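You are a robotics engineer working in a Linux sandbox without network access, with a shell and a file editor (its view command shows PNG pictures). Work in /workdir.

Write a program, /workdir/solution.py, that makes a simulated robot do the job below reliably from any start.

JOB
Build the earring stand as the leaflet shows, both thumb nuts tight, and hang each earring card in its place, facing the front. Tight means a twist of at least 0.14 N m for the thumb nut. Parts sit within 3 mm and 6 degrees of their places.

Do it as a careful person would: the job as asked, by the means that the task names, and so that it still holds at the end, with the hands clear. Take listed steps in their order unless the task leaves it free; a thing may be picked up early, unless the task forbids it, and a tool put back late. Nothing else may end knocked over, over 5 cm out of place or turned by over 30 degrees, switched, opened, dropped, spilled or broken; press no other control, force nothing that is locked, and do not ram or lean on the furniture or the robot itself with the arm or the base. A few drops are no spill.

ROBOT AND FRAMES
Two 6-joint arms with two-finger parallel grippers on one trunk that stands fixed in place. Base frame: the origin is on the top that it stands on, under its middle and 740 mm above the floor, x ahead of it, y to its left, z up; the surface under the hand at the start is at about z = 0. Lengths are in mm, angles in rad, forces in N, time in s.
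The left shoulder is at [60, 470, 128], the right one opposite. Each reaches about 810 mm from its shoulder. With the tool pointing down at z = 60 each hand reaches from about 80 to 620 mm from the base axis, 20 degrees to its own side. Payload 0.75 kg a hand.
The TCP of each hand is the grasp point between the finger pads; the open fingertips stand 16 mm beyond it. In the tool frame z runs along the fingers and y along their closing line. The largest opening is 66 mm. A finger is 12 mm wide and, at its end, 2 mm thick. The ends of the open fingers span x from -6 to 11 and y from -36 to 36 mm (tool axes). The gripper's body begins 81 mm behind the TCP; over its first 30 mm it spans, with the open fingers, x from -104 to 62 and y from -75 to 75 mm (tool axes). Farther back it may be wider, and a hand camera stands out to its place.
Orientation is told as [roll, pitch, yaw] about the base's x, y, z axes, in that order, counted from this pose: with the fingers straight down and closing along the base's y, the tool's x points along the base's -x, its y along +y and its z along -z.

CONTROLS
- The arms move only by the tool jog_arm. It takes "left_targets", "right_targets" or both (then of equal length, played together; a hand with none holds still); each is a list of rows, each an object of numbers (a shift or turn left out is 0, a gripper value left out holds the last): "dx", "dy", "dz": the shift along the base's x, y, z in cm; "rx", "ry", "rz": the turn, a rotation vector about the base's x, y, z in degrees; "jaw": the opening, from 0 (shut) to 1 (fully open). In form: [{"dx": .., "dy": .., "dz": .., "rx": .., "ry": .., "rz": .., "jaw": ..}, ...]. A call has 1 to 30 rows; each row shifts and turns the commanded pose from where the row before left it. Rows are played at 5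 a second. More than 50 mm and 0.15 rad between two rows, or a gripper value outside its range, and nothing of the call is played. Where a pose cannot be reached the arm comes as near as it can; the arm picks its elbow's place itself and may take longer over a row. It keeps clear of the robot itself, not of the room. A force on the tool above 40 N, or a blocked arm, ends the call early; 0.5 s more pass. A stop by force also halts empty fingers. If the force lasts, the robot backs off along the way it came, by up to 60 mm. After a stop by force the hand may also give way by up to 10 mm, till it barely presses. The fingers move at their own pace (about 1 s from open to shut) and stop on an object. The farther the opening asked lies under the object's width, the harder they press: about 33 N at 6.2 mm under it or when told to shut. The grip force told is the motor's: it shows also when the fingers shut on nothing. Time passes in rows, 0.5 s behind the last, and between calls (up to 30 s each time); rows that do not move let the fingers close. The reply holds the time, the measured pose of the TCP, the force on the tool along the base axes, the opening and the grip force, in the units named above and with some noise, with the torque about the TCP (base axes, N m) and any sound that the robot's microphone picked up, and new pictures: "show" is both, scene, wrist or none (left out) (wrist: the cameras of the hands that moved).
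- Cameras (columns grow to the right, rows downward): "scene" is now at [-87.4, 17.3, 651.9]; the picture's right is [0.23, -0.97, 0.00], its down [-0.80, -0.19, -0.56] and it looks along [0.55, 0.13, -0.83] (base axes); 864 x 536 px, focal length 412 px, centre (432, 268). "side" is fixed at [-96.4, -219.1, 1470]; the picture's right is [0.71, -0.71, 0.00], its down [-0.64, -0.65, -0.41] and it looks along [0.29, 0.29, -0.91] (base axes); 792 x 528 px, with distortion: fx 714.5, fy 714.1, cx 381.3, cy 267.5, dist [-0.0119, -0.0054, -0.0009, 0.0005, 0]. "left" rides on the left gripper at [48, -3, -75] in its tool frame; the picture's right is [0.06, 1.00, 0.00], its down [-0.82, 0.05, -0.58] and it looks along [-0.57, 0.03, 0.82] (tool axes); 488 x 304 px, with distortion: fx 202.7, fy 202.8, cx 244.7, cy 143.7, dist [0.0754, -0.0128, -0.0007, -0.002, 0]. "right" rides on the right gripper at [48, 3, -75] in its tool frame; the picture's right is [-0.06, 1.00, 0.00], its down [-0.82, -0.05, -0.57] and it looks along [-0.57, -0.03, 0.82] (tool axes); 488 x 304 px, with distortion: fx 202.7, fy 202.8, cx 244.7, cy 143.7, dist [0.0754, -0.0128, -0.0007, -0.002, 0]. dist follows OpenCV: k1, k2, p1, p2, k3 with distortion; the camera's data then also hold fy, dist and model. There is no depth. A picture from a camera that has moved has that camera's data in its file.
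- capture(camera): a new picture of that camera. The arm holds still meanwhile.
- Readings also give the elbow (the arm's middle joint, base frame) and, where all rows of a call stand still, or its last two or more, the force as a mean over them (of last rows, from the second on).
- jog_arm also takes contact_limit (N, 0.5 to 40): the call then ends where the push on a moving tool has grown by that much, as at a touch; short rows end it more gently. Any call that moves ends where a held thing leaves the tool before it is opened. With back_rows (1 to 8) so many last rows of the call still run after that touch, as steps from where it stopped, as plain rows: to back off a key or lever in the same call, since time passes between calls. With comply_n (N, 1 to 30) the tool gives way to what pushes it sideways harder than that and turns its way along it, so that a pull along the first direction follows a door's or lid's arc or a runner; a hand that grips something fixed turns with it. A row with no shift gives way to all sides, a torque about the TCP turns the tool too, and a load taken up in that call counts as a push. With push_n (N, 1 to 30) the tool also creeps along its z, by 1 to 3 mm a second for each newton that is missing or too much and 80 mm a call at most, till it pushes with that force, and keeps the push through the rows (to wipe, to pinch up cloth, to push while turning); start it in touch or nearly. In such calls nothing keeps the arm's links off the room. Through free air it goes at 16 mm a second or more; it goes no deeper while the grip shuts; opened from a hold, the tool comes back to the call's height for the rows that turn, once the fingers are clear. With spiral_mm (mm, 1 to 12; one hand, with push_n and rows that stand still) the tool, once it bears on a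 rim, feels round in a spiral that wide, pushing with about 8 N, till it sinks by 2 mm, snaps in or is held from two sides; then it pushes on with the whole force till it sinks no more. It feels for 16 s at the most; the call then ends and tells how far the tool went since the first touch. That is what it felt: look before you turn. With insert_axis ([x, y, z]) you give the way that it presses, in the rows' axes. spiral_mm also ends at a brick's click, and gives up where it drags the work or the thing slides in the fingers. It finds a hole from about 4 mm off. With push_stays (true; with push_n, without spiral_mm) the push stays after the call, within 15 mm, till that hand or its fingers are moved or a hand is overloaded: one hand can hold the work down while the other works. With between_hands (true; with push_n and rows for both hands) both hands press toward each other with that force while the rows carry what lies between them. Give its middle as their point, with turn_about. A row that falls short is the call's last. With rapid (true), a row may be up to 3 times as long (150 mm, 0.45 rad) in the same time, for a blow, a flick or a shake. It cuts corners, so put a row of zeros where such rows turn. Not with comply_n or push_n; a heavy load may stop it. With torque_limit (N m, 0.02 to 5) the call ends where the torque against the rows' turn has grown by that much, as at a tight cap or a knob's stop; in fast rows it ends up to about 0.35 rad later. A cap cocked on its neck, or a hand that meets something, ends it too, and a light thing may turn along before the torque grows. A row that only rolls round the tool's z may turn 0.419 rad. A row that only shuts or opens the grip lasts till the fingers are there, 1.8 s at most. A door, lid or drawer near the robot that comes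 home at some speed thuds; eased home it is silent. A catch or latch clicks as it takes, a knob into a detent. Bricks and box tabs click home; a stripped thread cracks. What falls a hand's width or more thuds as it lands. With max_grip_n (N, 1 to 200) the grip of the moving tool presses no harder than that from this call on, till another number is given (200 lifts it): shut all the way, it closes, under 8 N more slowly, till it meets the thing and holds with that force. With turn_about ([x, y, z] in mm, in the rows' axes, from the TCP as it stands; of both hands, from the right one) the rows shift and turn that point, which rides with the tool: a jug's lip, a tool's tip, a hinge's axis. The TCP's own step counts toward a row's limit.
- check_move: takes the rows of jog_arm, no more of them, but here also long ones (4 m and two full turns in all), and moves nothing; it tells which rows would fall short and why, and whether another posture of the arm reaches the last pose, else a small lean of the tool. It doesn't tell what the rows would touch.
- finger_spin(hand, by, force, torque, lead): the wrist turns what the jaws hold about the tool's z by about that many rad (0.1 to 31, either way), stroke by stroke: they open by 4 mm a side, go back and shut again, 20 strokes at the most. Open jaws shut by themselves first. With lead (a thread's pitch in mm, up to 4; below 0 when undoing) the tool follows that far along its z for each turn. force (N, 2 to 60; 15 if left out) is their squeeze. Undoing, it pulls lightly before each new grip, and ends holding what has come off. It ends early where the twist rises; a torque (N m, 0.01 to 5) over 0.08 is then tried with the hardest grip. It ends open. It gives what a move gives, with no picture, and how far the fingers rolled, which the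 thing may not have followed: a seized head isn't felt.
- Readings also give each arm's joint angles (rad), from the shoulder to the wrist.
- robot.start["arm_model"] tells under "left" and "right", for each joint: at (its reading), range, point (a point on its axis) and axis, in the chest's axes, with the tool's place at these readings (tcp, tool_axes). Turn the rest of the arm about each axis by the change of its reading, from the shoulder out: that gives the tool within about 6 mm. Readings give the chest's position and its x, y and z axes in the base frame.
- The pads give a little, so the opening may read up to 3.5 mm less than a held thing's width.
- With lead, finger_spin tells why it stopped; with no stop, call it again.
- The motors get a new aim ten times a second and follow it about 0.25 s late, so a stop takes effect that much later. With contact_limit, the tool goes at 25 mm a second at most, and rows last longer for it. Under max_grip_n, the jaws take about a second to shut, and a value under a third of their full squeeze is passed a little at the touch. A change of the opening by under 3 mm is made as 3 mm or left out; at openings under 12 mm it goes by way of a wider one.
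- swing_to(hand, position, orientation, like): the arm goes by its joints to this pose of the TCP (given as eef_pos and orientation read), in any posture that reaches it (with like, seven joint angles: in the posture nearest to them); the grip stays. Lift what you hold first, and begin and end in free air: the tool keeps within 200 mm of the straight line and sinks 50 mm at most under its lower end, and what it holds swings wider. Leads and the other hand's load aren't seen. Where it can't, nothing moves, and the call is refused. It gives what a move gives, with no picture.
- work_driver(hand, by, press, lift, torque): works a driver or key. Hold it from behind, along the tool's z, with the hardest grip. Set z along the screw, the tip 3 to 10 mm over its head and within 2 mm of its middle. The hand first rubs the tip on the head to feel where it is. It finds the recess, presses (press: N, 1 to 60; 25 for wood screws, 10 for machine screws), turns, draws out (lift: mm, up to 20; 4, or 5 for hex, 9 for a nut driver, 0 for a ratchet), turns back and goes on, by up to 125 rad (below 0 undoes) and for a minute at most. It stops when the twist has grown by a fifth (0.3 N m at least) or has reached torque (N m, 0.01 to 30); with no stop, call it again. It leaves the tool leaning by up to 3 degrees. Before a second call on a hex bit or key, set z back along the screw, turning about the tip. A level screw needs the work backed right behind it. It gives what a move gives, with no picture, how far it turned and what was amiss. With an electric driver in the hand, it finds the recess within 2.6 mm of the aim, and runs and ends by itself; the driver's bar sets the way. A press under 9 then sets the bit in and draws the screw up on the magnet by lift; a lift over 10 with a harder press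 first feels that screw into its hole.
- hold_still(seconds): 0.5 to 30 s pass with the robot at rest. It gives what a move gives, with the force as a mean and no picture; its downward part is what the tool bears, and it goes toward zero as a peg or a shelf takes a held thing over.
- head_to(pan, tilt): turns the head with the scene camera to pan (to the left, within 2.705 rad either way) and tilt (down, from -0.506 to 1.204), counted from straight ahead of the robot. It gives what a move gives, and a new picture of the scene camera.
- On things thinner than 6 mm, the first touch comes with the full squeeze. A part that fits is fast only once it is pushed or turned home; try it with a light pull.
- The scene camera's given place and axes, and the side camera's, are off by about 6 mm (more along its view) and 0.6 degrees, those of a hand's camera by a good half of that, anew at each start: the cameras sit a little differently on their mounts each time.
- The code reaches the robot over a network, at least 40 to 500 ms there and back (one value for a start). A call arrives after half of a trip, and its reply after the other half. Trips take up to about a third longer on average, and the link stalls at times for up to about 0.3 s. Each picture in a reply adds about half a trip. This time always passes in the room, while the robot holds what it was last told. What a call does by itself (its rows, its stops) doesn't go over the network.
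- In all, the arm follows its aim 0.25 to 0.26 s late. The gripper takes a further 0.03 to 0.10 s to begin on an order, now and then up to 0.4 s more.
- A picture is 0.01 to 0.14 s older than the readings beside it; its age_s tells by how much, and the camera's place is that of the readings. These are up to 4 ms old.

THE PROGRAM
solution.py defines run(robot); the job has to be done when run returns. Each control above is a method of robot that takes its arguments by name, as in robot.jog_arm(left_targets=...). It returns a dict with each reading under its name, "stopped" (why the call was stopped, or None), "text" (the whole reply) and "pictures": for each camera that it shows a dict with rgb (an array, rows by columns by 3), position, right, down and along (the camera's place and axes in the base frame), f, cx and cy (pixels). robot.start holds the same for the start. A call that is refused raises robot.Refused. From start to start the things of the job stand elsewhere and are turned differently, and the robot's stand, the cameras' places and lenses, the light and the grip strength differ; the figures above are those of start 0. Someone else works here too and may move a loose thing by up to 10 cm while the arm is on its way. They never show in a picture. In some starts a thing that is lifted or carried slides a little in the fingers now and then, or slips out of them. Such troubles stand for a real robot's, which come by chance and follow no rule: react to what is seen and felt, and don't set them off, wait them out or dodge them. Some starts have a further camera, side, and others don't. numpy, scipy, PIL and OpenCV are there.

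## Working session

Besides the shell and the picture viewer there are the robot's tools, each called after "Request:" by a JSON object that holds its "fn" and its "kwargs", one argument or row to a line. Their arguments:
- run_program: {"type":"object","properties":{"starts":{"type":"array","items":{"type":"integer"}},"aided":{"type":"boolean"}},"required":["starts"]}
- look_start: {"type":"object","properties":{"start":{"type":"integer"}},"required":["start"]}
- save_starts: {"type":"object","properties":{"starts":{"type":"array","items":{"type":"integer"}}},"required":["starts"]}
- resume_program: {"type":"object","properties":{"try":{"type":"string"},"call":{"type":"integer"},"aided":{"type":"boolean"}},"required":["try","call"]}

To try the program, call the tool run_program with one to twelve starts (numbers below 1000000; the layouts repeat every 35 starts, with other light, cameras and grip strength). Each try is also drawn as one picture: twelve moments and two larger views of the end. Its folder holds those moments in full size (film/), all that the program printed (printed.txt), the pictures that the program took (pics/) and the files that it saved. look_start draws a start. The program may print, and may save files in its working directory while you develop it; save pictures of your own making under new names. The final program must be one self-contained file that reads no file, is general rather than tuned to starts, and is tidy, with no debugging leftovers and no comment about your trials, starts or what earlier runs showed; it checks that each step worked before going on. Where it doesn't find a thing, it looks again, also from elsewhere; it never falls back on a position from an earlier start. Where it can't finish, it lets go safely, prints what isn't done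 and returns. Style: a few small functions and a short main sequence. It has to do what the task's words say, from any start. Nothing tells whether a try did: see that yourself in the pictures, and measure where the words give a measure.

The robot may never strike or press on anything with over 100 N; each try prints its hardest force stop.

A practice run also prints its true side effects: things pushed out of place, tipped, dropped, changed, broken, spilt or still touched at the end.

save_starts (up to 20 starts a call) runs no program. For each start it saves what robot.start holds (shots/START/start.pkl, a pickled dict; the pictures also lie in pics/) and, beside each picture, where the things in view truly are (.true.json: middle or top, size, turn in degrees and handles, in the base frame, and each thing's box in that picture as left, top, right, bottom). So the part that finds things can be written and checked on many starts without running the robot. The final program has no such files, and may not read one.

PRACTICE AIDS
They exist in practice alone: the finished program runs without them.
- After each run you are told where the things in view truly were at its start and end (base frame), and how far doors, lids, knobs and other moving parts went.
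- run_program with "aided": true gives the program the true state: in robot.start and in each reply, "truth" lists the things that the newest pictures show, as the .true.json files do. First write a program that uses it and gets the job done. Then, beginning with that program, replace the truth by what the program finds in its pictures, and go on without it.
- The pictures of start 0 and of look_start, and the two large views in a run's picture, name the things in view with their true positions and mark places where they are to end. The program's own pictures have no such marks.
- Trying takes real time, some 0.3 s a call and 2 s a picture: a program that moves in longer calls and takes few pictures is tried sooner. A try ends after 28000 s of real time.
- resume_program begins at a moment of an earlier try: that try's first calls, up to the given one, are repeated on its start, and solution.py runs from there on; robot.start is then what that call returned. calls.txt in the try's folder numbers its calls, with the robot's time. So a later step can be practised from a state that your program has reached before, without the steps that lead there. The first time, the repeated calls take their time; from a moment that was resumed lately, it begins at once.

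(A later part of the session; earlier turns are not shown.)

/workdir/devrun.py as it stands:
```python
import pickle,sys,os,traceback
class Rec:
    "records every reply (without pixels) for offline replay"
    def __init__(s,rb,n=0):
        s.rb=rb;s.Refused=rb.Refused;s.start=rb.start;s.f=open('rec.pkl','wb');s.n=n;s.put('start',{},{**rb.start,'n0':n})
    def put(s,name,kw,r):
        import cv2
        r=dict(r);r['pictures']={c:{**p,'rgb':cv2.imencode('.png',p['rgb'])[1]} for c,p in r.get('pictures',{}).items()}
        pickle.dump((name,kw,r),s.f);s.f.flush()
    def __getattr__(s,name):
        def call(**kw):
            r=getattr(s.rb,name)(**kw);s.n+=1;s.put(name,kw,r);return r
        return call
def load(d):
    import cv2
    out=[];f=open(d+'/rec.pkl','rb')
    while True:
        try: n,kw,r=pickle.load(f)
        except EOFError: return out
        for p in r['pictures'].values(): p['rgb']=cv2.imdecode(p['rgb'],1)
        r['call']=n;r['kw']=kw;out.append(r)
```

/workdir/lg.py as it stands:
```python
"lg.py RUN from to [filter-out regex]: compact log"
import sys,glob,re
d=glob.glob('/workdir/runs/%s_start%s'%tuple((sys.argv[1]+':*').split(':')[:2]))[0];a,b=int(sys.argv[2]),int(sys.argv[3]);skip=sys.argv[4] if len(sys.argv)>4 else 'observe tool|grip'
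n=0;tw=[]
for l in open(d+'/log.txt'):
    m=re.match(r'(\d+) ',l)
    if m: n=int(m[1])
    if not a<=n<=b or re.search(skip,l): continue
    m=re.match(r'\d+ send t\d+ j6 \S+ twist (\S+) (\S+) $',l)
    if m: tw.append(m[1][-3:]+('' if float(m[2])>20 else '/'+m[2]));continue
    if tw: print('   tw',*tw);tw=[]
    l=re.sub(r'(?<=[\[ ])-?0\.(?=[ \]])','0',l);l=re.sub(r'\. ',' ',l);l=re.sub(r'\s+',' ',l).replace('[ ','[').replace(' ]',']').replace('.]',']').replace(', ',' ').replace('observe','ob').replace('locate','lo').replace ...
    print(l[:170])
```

View /workdir/v/a.png

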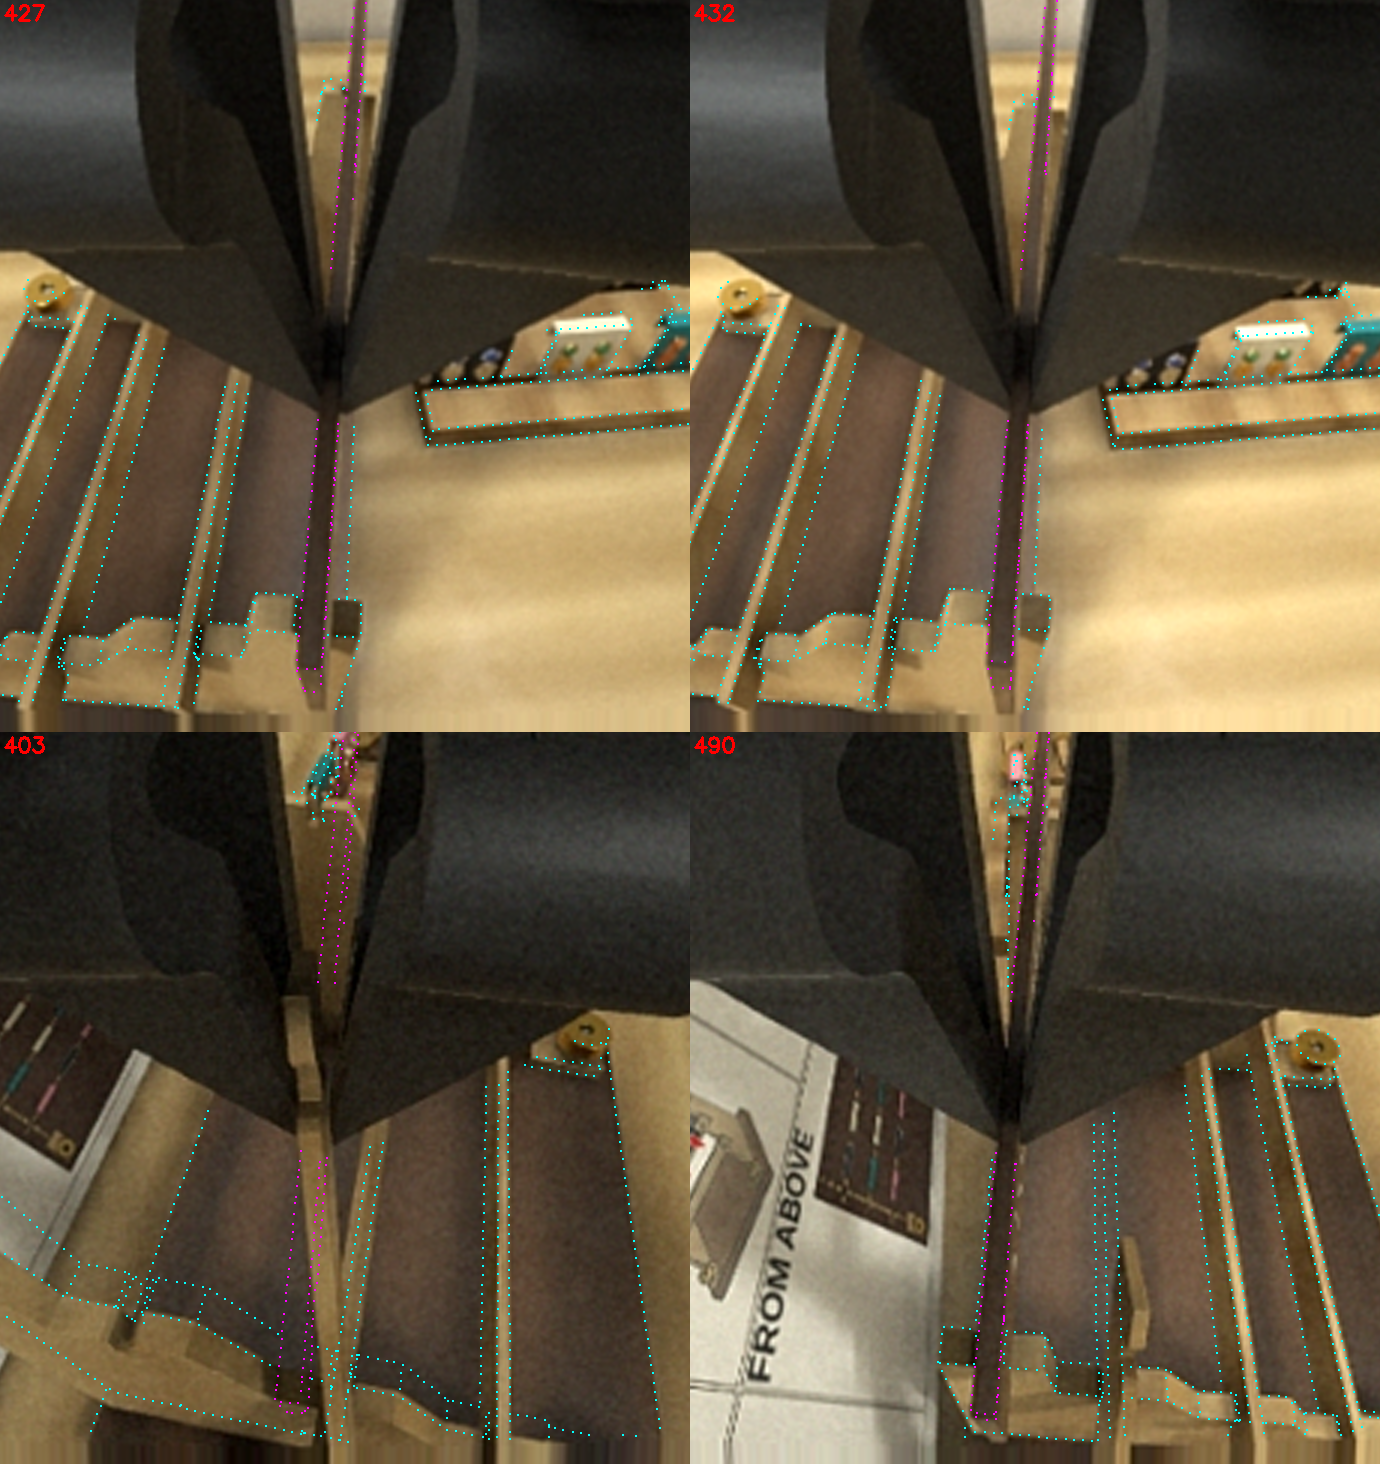

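```bash
cd /workdir; python lg.py 027:4 430 476 | cut -c1-110 | head -52; python ov.py 027:4 433 439 441 447 452 467 c=3 s=1
```

```text
430 ob stand 0.75 [-0.7 0.9 1.1] [0.1 0 0] 
430 lo sign stand True 0.79/141 [0.2 0 0.2 -0.4 -0.1 0] 
430 STEP 8 fetch_tray 
431 t884 r16 [436 -17 93] err [1.3 1.3 7.8] [-0.4 -0.6 0.2] F [1.7 -2.4 0.5] w 27.5 
432 ob tray 0.59 [1 2 -0.6] [-0.9 -0.1 -0.1] 
433 t886 r2 [433 -17 73] err [0.1 0.3 -6.1] [0.3 0.2 0.2] F [4.6 -5.0 0.1] w 27.5 
434 t888 r1 [434 -18 82] err [0.7 -0.7 2.4] [0 -0.1 0] F [0.9 -0.8 -0.6] w 27.5 
435 t890 r5 [433 -17 39] err [0.5 -0.3 1.8] [-0.1 -0.4 0.1] F [0.7 -0.1 1.2] w 27.5 
436 t895 r21 [225 13 36] err [8.4 2.6 -2] [0.3 -0.3 0.8] F [3.6 -3.1 0.3] w 28.2 
437 t897 r7 [239 11 78] err [0.7 -1.2 -2.5] [0.1 0.2 -0.5] F [-0.3 -1.0 -0.8] w 27.5 
438 t900 r7 [225 45 141] err [-0.1 -0.4 -1.5] [0.1 0.1 -0.2] F [2.6 -2.3 0.3] w 65.6 
439 ob tray 0.24 [0 0 0] [0 0 0] 
439 ob tray 0.25 [0 0 0] [0 0 0] 
439 ob tray 0.43 [0 0 0] [0 0 0] 
439 TROUBLE fetch_tray the tray is not where it was 
440 t903 r4 [225 46 170] err [-0.5 0.8 -1.5] [0.1 0.1 0.1] F [-0.3 -0.5 -1.8] w 65.6 
441 t909 r24 [199 639 268] err [-0.2 0.2 -2.1] [-0.1 0.1 -0.1] F [-0.6 -1.2 -1.8] w 65.6 
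stand [-9 -6 5 0 0 0] 
rack [-9 -5 8 0 0 0] 
tray [4 -1 -1 1 0 19] 
442 STEP 9 fit_card 
442 FAILED 9 no rail 
443 t919 r5 [199 639 297] err [-0.5 0.3 -1.5] [0 0.2 0] F [-0.5 -0.3 -1.9] w 65.6 
443 STEP 10 fit_card 
443 FAILED 10 no rail 
444 t921 r5 [199 640 326] err [0.2 0.7 -1] [0 -0.1 0] F [0.1 -0.8 -2.0] w 65.6 
444 STEP 11 fit_card 
444 FAILED 11 no rail 
445 t923 r4 [199 640 355] err [0 0.4 -1.1] [0 0 -0.1] F [-0.9 -0.7 -2.3] w 65.6 
445 STEP 12 fit_card 
446 t930 r29 [202 -63 89] err [-1.5 2 0.8] [0 0 0.3] F [-0.2 1.3 0.5] w 25.6 
447 ob tray 0.42 [0 0 0] [0 0 0] 
447 ob tray 0.42 [0 0 0] [0 0 0] 
447 ob tray 0.42 [0 0 0] [0 0 0] 
447 TROUBLE fit_card the tray is not where it was 
448 t933 r5 [201 -63 116] err [-1 -0.1 -3.3] [0.3 0.2 0.1] F [-1.0 3.8 -0.7] w 25.6 
449 t940 r29 [200 638 270] err [0.4 -0.4 -0.3] [0.1 0.3 -0.2] F [-1.0 -1.8 -1.4] w 25.6 
stand [0 0 5 0 0 0] 
rack [-1 0 7 0 0 0] 
tray [0 0 -1 1 0 0] 
451 t955 r29 [203 -66 90] err [-0.5 -1.5 1.4] [-0.1 -0.1 0.2] F [-1.7 5.4 -0.4] w 25.6 
452 ob tray 0.43 [0 0 0] [0 0 0] 
452 ob tray 0.44 [0 0 0] [0 0 0] 
452 ob tray 0.44 [0 0 0] [0 0 0] 
452 TROUBLE fit_card the tray is not where it was 
453 t958 r5 [203 -67 122] err [0 -0.4 2] [0 0.1 0.1] F [-0.9 2.8 -0.3] w 25.6 
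455 t966 r30 [198 638 270] err [-1.1 -0.1 -0.4] [0 0 -0.2] F [-0.1 -1.1 -1.7] w 25.6 
stand [0 0 5 0 0 0] 
rack [0 0 7 0 0 0] 
tray [0 0 -2 1 0 0] 
457 t981 r29 [206 -64 89] err [2.2 0.4 0.7] [-0.4 0.2 0.2] F [-1.9 4.6 -1.3] w 25.6 
458 ob tray 0.42 [0 0 0] [0 0 0] 
```

View /workdir/v/a.png

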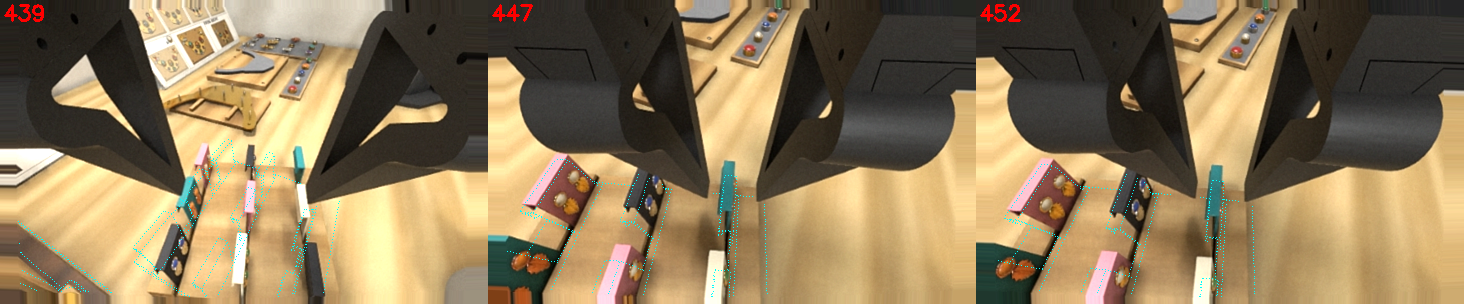

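```bash
cd /workdir; wc -l src/*; ls
```

```text
  107 src/a_geom.py
   83 src/b_parts.py
  185 src/c_view.py
   71 src/c_wsearch.py
  170 src/d_arm.py
   77 src/e_world.py
  171 src/f_cell.py
   78 src/g_survey.py
   50 src/h_sides.py
  110 src/i_nuts.py
   91 src/j_bars.py
   71 src/k_tray.py
   59 src/l_cards.py
   84 src/m_main.py
 1407 total
__pycache__
basefits.pkl
batch.py
cal0.py
cal1.py
cal2.py
cal3.py
cal4.py
cal5.py
cal6.py
dev.py
devcell.py
devrun.py
drops.py
exlib.py
exp.py
fr1.py
fr2.py
fr3.py
fr4.py
fr5.py
fr6.py
gather.py
geo.py
lay.py
layouts.pkl
lg.py
mont.py
nutset.py
obs0.pkl
ov.py
pics
rackfit.pkl
runs
shots
simlay.py
slides.py
solution.py
src
start0
sub.py
t1.py
t10.py
t11.py
t12.py
t13.py
t14.py
t15.py
t16.py
t2.py
t3.py
t4.py
t5.py
t6.py
t7.py
t8.py
t9.py
v
zoom.py
```

```bash
cd /workdir; cat src/a_geom.py src/b_parts.py src/c_view.py src/c_wsearch.py
```

```text
import cv2
import numpy as np
from numpy.linalg import inv, norm
from scipy.spatial import cKDTree
from scipy.spatial.transform import Rotation


# ---------------------------------------------------------------- poses (4x4, mm)

def pose(at=(0, 0, 0), rpy=(0, 0, 0)):
    m = np.eye(4)
    m[:3, :3] = Rotation.from_euler("xyz", rpy, degrees=True).as_matrix()
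    m[:3, 3] = at
    return m


def from_vec(v):
    m = np.eye(4)
    m[:3, :3] = Rotation.from_rotvec(v[3:]).as_matrix()
    m[:3, 3] = v[:3]
    return m


def to_vec(m):
    return np.r_[m[:3, 3], Rotation.from_matrix(m[:3, :3]).as_rotvec()]


def place(m, points):
    return np.asarray(points, float) @ m[:3, :3].T + m[:3, 3]


def adjoint(m):
    """Carries a small motion (shift, turn) from the frame m into its parent frame."""
    r = m[:3, :3]
    return np.block([[r, np.cross(m[:3, 3], r.T).T], [np.zeros((3, 3)), r]])


def spread(mm, deg):
    """Covariance of a small motion with these standard deviations."""
    return np.diag(np.r_[np.broadcast_to(mm, 3), np.radians(np.broadcast_to(deg, 3))] ** 2)


def moved(cov, m):
    return adjoint(m) @ cov @ adjoint(m).T


def unit(v):
    return v / np.maximum(norm(v, axis=-1, keepdims=True), 1e-9)


# ---------------------------------------------------------------- shapes

class Shape:
    """Flat faces (corners, normal, colour) and edges (two ends, the normals of both sides)."""

    def __init__(self, faces=(), edges=()):
        self.faces, self.edges = list(faces), list(edges)

    def __add__(self, other):
        return Shape(self.faces + other.faces, self.edges + other.edges)

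    def at(self, m):
        r = m[:3, :3]
        return Shape([(place(m, p), r @ n, c) for p, n, c in self.faces],
                     [np.r_[place(m, e[:2]), e[2:] @ r.T] for e in self.edges])


def loft(lower, upper, colour):
    """The solid between two flat outlines with matching corners."""
    a, b = np.array(lower, float), np.array(upper, float)
    up = unit(np.cross(a, np.roll(a, -1, 0)).sum(0))
    if up @ (b - a).sum(0) < 0:
        a, b, up = a[::-1], b[::-1], -up
    a2, b2 = np.roll(a, -1, 0), np.roll(b, -1, 0)
    out = unit(np.cross(b2 - a, b - a2))
    faces, edges = [(a, -up, colour), (b, up, colour)], []
    for i, n in enumerate(out):
        faces.append((np.array([a[i], a2[i], b2[i], b[i]]), n, colour))
        edges += [np.array([a[i], a2[i], n, -up]), np.array([b[i], b2[i], n, up]),
                  np.array([a[i], b[i], n, out[i - 1]])]
    return Shape(faces, edges)


def plate(outline, axis, lo, hi, colour):
    return loft(np.insert(np.array(outline, float), axis, lo, 1),
                np.insert(np.array(outline, float), axis, hi, 1), colour)


def rectangle(x0, x1, y0, y1):
    return [(x0, y0), (x1, y0), (x1, y1), (x0, y1)]


def circle(x, y, r, n=16):
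    t = np.arange(n) * 2 * np.pi / n
    return np.c_[x + r * np.cos(t), y + r * np.sin(t)]


def box(x0, x1, y0, y1, z0, z1, colour):
    return plate(rectangle(x0, x1, y0, y1), 2, z0, z1, colour)


def patch(outline, z, colour):
    """A hole or mark in a level face."""
    p, up = np.insert(np.array(outline, float), 2, z + 0.05, 1), np.array([0, 0, 1.])
    return Shape([(p, up, colour)], [np.array([a, b, up, 0 * up]) for a, b in zip(p, np.roll(p, -1, 0))])


# ---------------------------------------------------------------- the parts (mm)
# Stand frame: x to the right and y to the back as seen from the front, z up from the table.

NEAR = 12
TABLE, WALNUT, BIRCH, STEEL = (200, 170, 110), (100, 72, 62), (200, 165, 105), (150, 150, 150)
HOLE, RUBBER, MASK, BRASS = (30, 22, 18), (35, 35, 35), (4, 4, 4), (200, 160, 50)
SHADE, PAPER, MIRROR = (90, 68, 40), (235, 235, 235), (190, 155, 80)
CARD_COLOURS = {"black": (35, 35, 40), "cream": (200, 195, 165), "teal": (20, 135, 140), "pink": (215, 130, 165)}
TOP, SIDE_X, STUD_Y, STUD_TOP, FOOT = 16, 85, -72, 33, 8
NOTCHES = [(-24, 62), (14, 90), (52, 118), (78, 146)]  # (y, height) on a side: three rails, the sign


def notch(at, level, half, depth, chamfer):
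    c = np.sign(depth) * chamfer
    return [(at - half - chamfer, level), (at - half, level + c), (at - half, level + depth),
            (at + half, level + depth), (at + half, level + c), (at + half + chamfer, level)]


def base_shape():
    shape = box(-104, 104, -90, 90, 0, TOP, WALNUT)
    for x in (-SIDE_X, SIDE_X):
        shape += patch(rectangle(x - 3.45, x + 3.45, 23.5, 64.5), TOP, HOLE)
        shape += plate(circle(x, STUD_Y, 2.55), 2, TOP, STUD_TOP, STEEL)
    return shape


def side_shape():
    outline = [(-56, 0)]
    for y, z in NOTCHES:
        outline += [(y - 12 if z < 140 else 68, z), *notch(y, z, 1.87, -8, 0.8), (min(y + 12, 87), z)]
    outline += [(87, 0), (64, 0), (64, -10), (24, -10), (24, 0)]
    return (plate(outline, 0, -3, 3, BIRCH) + box(-11, 11, -83, -50, 0, FOOT, BIRCH)
            + patch(circle(0, STUD_Y, 3), FOOT, HOLE))


def bar_shape(height, colour):
    outline = [(-98, 0), *notch(-SIDE_X, 0, 3.5, 6, 2.3), *notch(SIDE_X, 0, 3.5, 6, 2.3), (98, 0)]
    return plate(outline + [(98, height), (-98, height)], 1, -1.5, 1.5, colour)


def rack_shape():
    shape = box(-56, 128, -108, 92, 0, 16, BIRCH)
    for y in (-66, 50):
        for x0, x1 in ((26, 34), (38, 60), (64, 86), (90, 112), (116, 124)):
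            shape += box(x0, x1, y - 4, y + 4, 16, 29.5, BIRCH)
    return shape


def card_shape(colour):
    """The origin is under the middle of the hook, where the rail's top comes."""
    outline = [(-3.95, -48.4), (-2.35, -48.4), (-2.35, 0), (2.35, 0), (2.35, -6), (4.2, -10), (5.2, -9.5),
               (3.95, -6), (3.95, 1.6), (-3.95, 1.6)]
    return plate(outline, 0, -18, 18, CARD_COLOURS[colour])


def tray_shape():
    shape = box(-78, 78, -80, 80, 0, 18, BIRCH)
    for y in (-56, 0, 56):
        shape += patch(rectangle(-78, 78, y - 2.4, y + 2.4), 18, SHADE)
    return shape


def fingers(width, colour=MASK):
    """Both fingers in the tool frame: all of them as a mask, or their tapered ends to be fitted."""
    rings = [(-0.9, 9.1, 0.07, 1.3, 15.3), (-17.4, 18.7, 4.7, 22.4, -32), (-26, 27, 7, 28, -56), (-22, 22, 5, 28, -80)]
    shape = Shape()
    for sign in (-1, 1):
        ends = [[(x, sign * (y + width / 2), r[4]) for x, y in rectangle(*r[:4])] for r in rings]
        for lower, upper in zip(ends, ends[1:] if colour == MASK else ends[1:2]):
            shape += loft(lower, upper, colour)
    shape.edges = [e for e in shape.edges if e[:2, 2].max() > 0
                   and not any(p[0] > 15 and abs(p[1]) < width / 2 + 10 for p in e[:2])]
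    return shape


BASE, SIDE, RACK = base_shape(), side_shape(), rack_shape()
TRAY, CARDS = tray_shape(), {colour: card_shape(colour) for colour in CARD_COLOURS}
NUT_FAR = plate(circle(0, 0, 10.5, 24), 2, 3.5, 12, BRASS) + patch(circle(0, 0, 2.75), 12, HOLE)
NUT = Shape(plate(circle(0, 0, 11, 24), 2, 4, 12.8, MIRROR).faces) + patch(circle(0, 0, 10.9, 24), 13, MIRROR)
LEAFLET = box(-205, 205, 0, 1.5, 0, 310, PAPER).at(pose(rpy=(-33, 0, 0)))
RAIL, SIGN = bar_shape(20, BIRCH), bar_shape(46, WALNUT)


# ---------------------------------------------------------------- pictures

class View:
    """A picture without lens distortion, in which shapes can be drawn and fitted."""

    def __init__(self, picture):
        self.focal = np.array([picture["f"], picture.get("fy", picture["f"])])
        self.centre = np.array([picture["cx"], picture["cy"]])
        k = np.diag([*self.focal, 1.])
        k[:2, 2] = self.centre
        self.size = np.array(picture["rgb"].shape[1::-1])
        maps = cv2.initUndistortRectifyMap(k, np.array(picture.get("dist", np.zeros(5)), float), None, k,
                                           tuple(self.size), cv2.CV_32FC1)
        self.rgb = cv2.remap(picture["rgb"], *maps, cv2.INTER_CUBIC, borderMode=cv2.BORDER_REPLICATE)
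        self.valid = ((maps[0] > 2) & (maps[0] < self.size[0] - 3) & (maps[1] > 2) & (maps[1] < self.size[1] - 3))
        self.light = self.rgb.astype(np.float32) + 18
        u, _, v = np.linalg.svd(np.c_[picture["right"], picture["down"], picture["along"]])
        self.pose = np.eye(4)
        self.pose[:3, :3], self.pose[:3, 3] = u @ v, picture["position"]

    def pixels(self, points):
        return points[..., :2] / np.maximum(points[..., 2:], 1e-3) * self.focal + self.centre

    def rays(self, uv):
        xy = (np.asarray(uv, float) - self.centre) / self.focal
        return np.concatenate([xy, np.ones_like(xy[..., :1])], -1)

    def sample(self, image, uv):
        uv = uv.astype(np.float32)
        return cv2.remap(image, uv[..., 0], uv[..., 1], cv2.INTER_LINEAR, borderMode=cv2.BORDER_REPLICATE)

    def lookup(self, image, uv):
        u, v = np.moveaxis(np.clip(np.rint(uv), 0, self.size - 1).astype(int), -1, 0)
        return image[v, u]

    def draw(self, bodies):
        """For (shape, pose in the camera frame) pairs: the face seen in each pixel, and for each
        face its body, its plane (dotted with a ray it gives 1 / depth) and its expected log colour."""
        w, h = self.size
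        face, near = np.zeros((h, w), int), np.zeros((h, w), np.float32)
        body, planes, colours = [-1], [np.zeros(3)], [TABLE]
        xs, ys = (np.arange(w) - self.centre[0]) / self.focal[0], (np.arange(h) - self.centre[1]) / self.focal[1]
        for k, (shape, m) in enumerate(bodies):
            for corners, normal, colour in shape.faces:
                n = m[:3, :3] @ normal
                corners = place(m, corners)
                offset = n @ corners[0]
                if offset > -1e-3 or corners[:, 2].max() < NEAR:
                    continue
                uv = self.pixels(clip_near(corners))
                (x0, y0), (x1, y1) = np.clip([uv.min(0), uv.max(0) + 2], 0, self.size).astype(int)
                if x1 <= x0 or y1 <= y0:
                    continue
                inside = np.zeros((y1 - y0, x1 - x0), np.uint8)
                cv2.fillPoly(inside, [np.rint((uv - (x0, y0)) * 16).astype(np.int32)], 1, shift=4)
                plane = n / offset
                here = plane[0] * xs[x0:x1] + plane[1] * ys[y0:y1, None] + plane[2]
                here = np.minimum(here, 1 / max(corners[:, 2].min(), NEAR))
                front = (inside > 0) & (here > near[y0:y1, x0:x1])
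                near[y0:y1, x0:x1][front], face[y0:y1, x0:x1][front] = here[front], len(body)
                body.append(k)
                planes.append(plane)
                colours.append(np.array(colour) * (0.62 + 0.38 * (self.pose[2, :3] @ n)))
        return face, np.array(body), np.array(planes), np.log(np.array(colours) + 18)

    def edge_points(self, shape, m, drawing, step=5.):
        """Points on the shape's visible edges, with their direction in the picture and expected contrast."""
        face, body, planes, colours = drawing
        e = np.array(shape.edges)
        eye = inv(m)[:3, 3] - e[:, 0]
        front = np.einsum("eij,ej->ei", e[:, 2:], eye) > 0
        crease = (e[:, 2] * e[:, 3]).sum(1) < 0.87
        e = e[front.any(1) & (crease | ~front.all(1))]
        count = np.ceil(norm(e[:, 1] - e[:, 0], axis=1) / 0.5).astype(int)
        which = np.repeat(np.arange(len(e)), count)
        share = np.concatenate([(np.arange(n) + 0.5) / n for n in count])[:, None]
        along = e[which, 1] - e[which, 0]
        points = e[which, 0] + share * along
        q = place(m, points)
        uv = self.pixels(q)
        run = self.pixels(place(m, points + along / count[which, None])) - uv
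        seen = (q[:, 2] > NEAR) & self.lookup(self.valid, uv)
        length = np.cumsum(norm(run, axis=1) * seen) // step
        keep = np.flatnonzero(seen & (np.diff(length, prepend=0) > 0))
        points, q, uv, tangent = points[keep], q[keep], uv[keep], unit(run[keep])
        normal = tangent[:, ::-1] * (-1, 1)
        sides = [self.lookup(face, uv + s * 1.6 * normal) for s in (-1, 1)]
        hidden = (planes[self.lookup(face, uv)] * q).sum(1) > 1.02
        hidden &= np.any([(planes[s] * q).sum(1) > 1.02 for s in sides], 0)
        alike = (norm(planes[sides[0]] - planes[sides[1]], axis=1) < 1e-6) & (
            colours[sides[0]] == colours[sides[1]]).all(1)
        masked = cv2.dilate((colours[:, 0] < np.log(MASK[0] + 18.5))[face].astype(np.uint8), np.ones((7, 7)))
        ok = ~hidden & ~alike & (self.lookup(masked, uv) == 0)
        return points[ok], normal[ok], (colours[sides[1]] - colours[sides[0]])[ok]

    def edge_strength(self, uv, normal, contrast, reach):
        """Across each point, in half pixels: how strongly the picture steps as expected (0 to 1)."""
        across = np.arange(-2 * reach - 1, 2 * reach + 2)[None, :, None] / 2 * normal[:, None]
        tangent = normal[:, None, ::-1] * (1, -1)
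        strip = np.mean([self.sample(self.light, uv[:, None] + across + t * tangent) for t in range(-2, 3)], 0)
        step, rise = np.log(strip[:, 2:] / strip[:, :-2]), norm(strip[:, 2:] - strip[:, :-2], axis=2)
        size = norm(step, axis=2)
        agree = np.einsum("nkc,nc->nk", step, unit(contrast)) / np.maximum(size, 1e-6)
        trust = np.where(agree > -0.2, 1, 1 - np.clip(norm(contrast, axis=1, keepdims=True) / 0.5 - 0.3, 0, 0.8))
        left, mid, right = rise[:, :-2], rise[:, 1:-1], rise[:, 2:]
        peak = np.pad((mid >= left) & (mid > right), ((0, 0), (1, 1)))
        fine = np.pad(0.5 * (left - right) / np.minimum(left - 2 * mid + right, -1e-6), ((0, 0), (1, 1)))
        strength = peak * trust * (trust * size) ** 2 / ((trust * size) ** 2 + 0.07 ** 2)
        return strength, (np.arange(size.shape[1]) + np.clip(fine, -1, 1)) / 2 - reach

    def slopes(self, m, points, normal):
        """Pixels that each point moves across its edge for a small motion of its body."""
        q = place(m, points)
        g = normal * self.focal / q[:, 2:]
        g = np.c_[g, -(g * q[:, :2]).sum(1) / q[:, 2]] @ m[:3, :3]
        return np.c_[g, np.cross(points, g)]


def clip_near(corners):
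    if corners[:, 2].min() >= NEAR:
        return corners
    out = []
    for a, b in zip(corners, np.roll(corners, -1, 0)):
        if a[2] >= NEAR:
            out.append(a)
        if (a[2] >= NEAR) != (b[2] >= NEAR):
            out.append(a + (b - a) * (NEAR - a[2]) / (b[2] - a[2]))
    return np.array(out)


def best_motion(strength, where, slopes, cov, offset, search):
    """The small motion that brings most points onto edges; with search, sought over the whole of cov."""
    reach = (strength.shape[1] - 1) / 4
    rows, weight = np.arange(len(slopes)), inv(cov)

    def polish(x, widths):
        for width in widths:
            fit = strength * np.exp(-0.5 * ((where - (slopes @ x)[:, None]) / width) ** 2)
            k = fit.argmax(1)
            w = fit[rows, k] / (fit[rows, k] + 0.2) * 0.6 / width ** 2
            information = slopes.T @ (slopes * w[:, None])
            x = np.linalg.solve(information + weight, slopes.T @ (w * where[rows, k]) - weight @ offset)
        return fit[rows, k].sum() - (x + offset) @ weight @ (x + offset), x, information, fit[rows, k]

    starts = [np.zeros(6)]
    if search:
        rng, root, grid = np.random.default_rng(0), np.linalg.cholesky(cov), np.arange(strength.shape[1]) / 2
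        tries = rng.normal(size=(3000, 6)) * 1.2
        for width, scatter in ((3., 0.4), (1.8, 0.15), (1.2, 0.)):
            kernel = np.exp(-0.5 * ((grid[:, None] - grid) / width) ** 2)
            soft = np.pad(np.tanh(strength @ kernel), ((0, 0), (1, 1))).astype(np.float32)
            soft[:, 1:-1] -= 0.5 * soft[:, 1:-1].mean(1, keepdims=True)
            k = np.clip(np.rint(((tries @ root.T - offset) @ slopes.T + reach) * 2) + 1, 0, soft.shape[1] - 1)
            best = tries[np.argsort((tries ** 2).sum(1) - soft[rows, k.astype(int)].sum(1))[:30]]
            tries = np.repeat(best, 60, 0) + rng.normal(size=(1800, 6)) * scatter
        starts += list(best[::2] @ root.T - offset)
    return max((polish(x, (2, 1.5, 1, 1, 0.8, 0.8)) for x in starts), key=lambda result: result[0])[1:]


class Fit:
    """Moves a shape from its guessed pose in the camera frame onto the edges in a view.
    cov is the doubt of the guess, in the shape's frame; others are bodies that may hide it."""

    def __init__(self, view, shape, guess, cov, others=(), search=True):
        self.pose, self.cov, self.information = guess, cov, np.zeros((6, 6))
        self.count, self.share = 0, 0.
        for wide in (search, False, False):
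            if wide or self.count == 0 or norm(slopes @ x) > 0.7 * np.sqrt(self.count):
                drawing = view.draw([(shape, self.pose), *others])
                points, normal, contrast = view.edge_points(shape, self.pose, drawing)
            self.count = len(points)
            if self.count < 8:
                self.share = 0.
                return
            slopes = view.slopes(self.pose, points, normal)
            doubt = np.sqrt(((slopes @ cov) * slopes).sum(1))
            reach = int(np.clip(3 * np.percentile(doubt, 90), 5, 45)) if wide else 5
            strength, where = view.edge_strength(view.pixels(place(self.pose, points)), normal, contrast, reach)
            x, self.information, match = best_motion(strength, where, slopes, cov,
                                                     to_vec(inv(guess) @ self.pose), wide)
            self.pose = self.pose @ from_vec(x)
        self.points, self.match, self.share = points, match, match.mean()
        self.cov = inv(self.information + inv(cov))


def edge_maps(view, others):
    """How strongly the picture brightens near each pixel, for 16 directions; and the same for either sense."""
    level = cv2.GaussianBlur(np.log(view.light), (0, 0), 0.7)
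    gx, gy = (cv2.Sobel(level, cv2.CV_32F, *order) / 4 for order in ((1, 0), (0, 1)))
    k = (gx ** 2 + gy ** 2).argmax(2)[..., None]
    gx, gy = (np.take_along_axis(g, k, 2)[..., 0] for g in (gx, gy))
    size = np.hypot(gx, gy) + 1e-6
    strength = size ** 2 / (size ** 2 + 0.12 ** 2) * view.valid * (view.draw(others)[0] == 0)
    maps = []
    for angle in np.arange(16) * np.pi / 8:
        facing = np.clip((gx * np.cos(angle) + gy * np.sin(angle)) / size, 0, 1) ** 8
        near = cv2.blur(cv2.dilate((strength * facing).astype(np.float32), np.ones((3, 3))), (3, 3))
        maps.append(np.pad(near - 0.8 * cv2.blur(near, (21, 21)), 1))
    maps = np.array(maps)
    return np.concatenate([maps, np.maximum(maps[:8], maps[8:])])


def candidates(view, maps, shape, centre, reach, turns):
    """Poses of a shape that stands within reach of the centre, by how well its edges match; the best first."""
    to_view = inv(view.pose)
    step = 2.4 * place(to_view, centre[:3, 3])[2] / view.focal[0]
    shifts = np.stack(np.meshgrid(*[np.arange(-reach, reach + 1, step)] * 2, [0]), -1).reshape(-1, 3)
    in_view, found = (shifts @ to_view[:3, :3].T).astype(np.float32), []
    for turn in turns:
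        m = to_view @ pose(centre[:3, 3], (0, 0, turn)) @ pose(-centre[:3, 3]) @ centre
        points, normal, contrast = view.edge_points(shape, m, view.draw([(shape, m)]), 2.)
        if len(points) < 8:
            continue
        some = np.linspace(0, len(points) - 1, min(len(points), 130)).astype(int)
        rise = contrast[some].mean(1)
        kind = np.rint(np.arctan2(*(normal[some] * np.where(rise < 0, -1, 1)[:, None]).T[::-1]) * 8 / np.pi).astype(int)
        kind = np.where(abs(rise) > 0.45, kind % 16, 16 + kind % 8)
        for fine in (-8, -4, 0, 4, 8) if len(turns) > 1 else (0,):
            m = pose(centre[:3, 3], (0, 0, turn + fine)) @ pose(-centre[:3, 3]) @ centre
            uv = view.pixels(place(to_view @ m, points[some]).astype(np.float32) + in_view[:, None])
            u, v = np.moveaxis(np.clip(uv + 1.5, 0, view.size + 1).astype(int), -1, 0)
            score = maps[kind, v, u].mean(1)
            found += [(score[k], pose(shifts[k]) @ m) for k in np.argsort(-score)[:40]]
    best = []
    for _, m in sorted(found, key=lambda item: -item[0]):
        if all(norm(to_vec(inv(other) @ m) / (15, 15, 15, 1, 1, 0.3)) > 1 for other in best):
            best.append(m)
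            if len(best) == 8:
                break
    return best


def likeness(view, shape, m, others):
    """How well the colours of a shape at this pose, and of the table round it, go with the picture's (-1 to 1)."""
    face, body, _, colours = view.draw([(shape, m), *others])
    own = (body[face] == 0).astype(np.uint8)
    area = (cv2.dilate(own, np.ones((7, 7))) > 0) & (body[face] <= 0) & view.valid
    if area.sum() < 20:
        return 0.
    expected, seen = colours[face[area]], np.log(view.light[area])
    expected, seen = expected - expected.mean(0), seen - seen.mean(0)
    return (expected * seen).sum() / max(norm(expected) * norm(seen), 1e-6)


def find(view, shape, centre, reach, others, least):
    """The pose of a shape that stands on the table within reach of the centre, or None."""
    best = None
    for m in candidates(view, edge_maps(view, others), shape, pose((*centre, 0)), reach, range(0, 360, 20))[:3]:
        cov = moved(spread(5, 0.6), inv(m) @ view.pose) + spread((3, 3, 0.1), (0.1, 0.1, 2))
        fit = Fit(view, shape, inv(view.pose) @ m, cov, others)
        score = fit.share + likeness(view, shape, fit.pose, others)
        if score > least:
            least, best = score, view.pose @ fit.pose
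    return best
```

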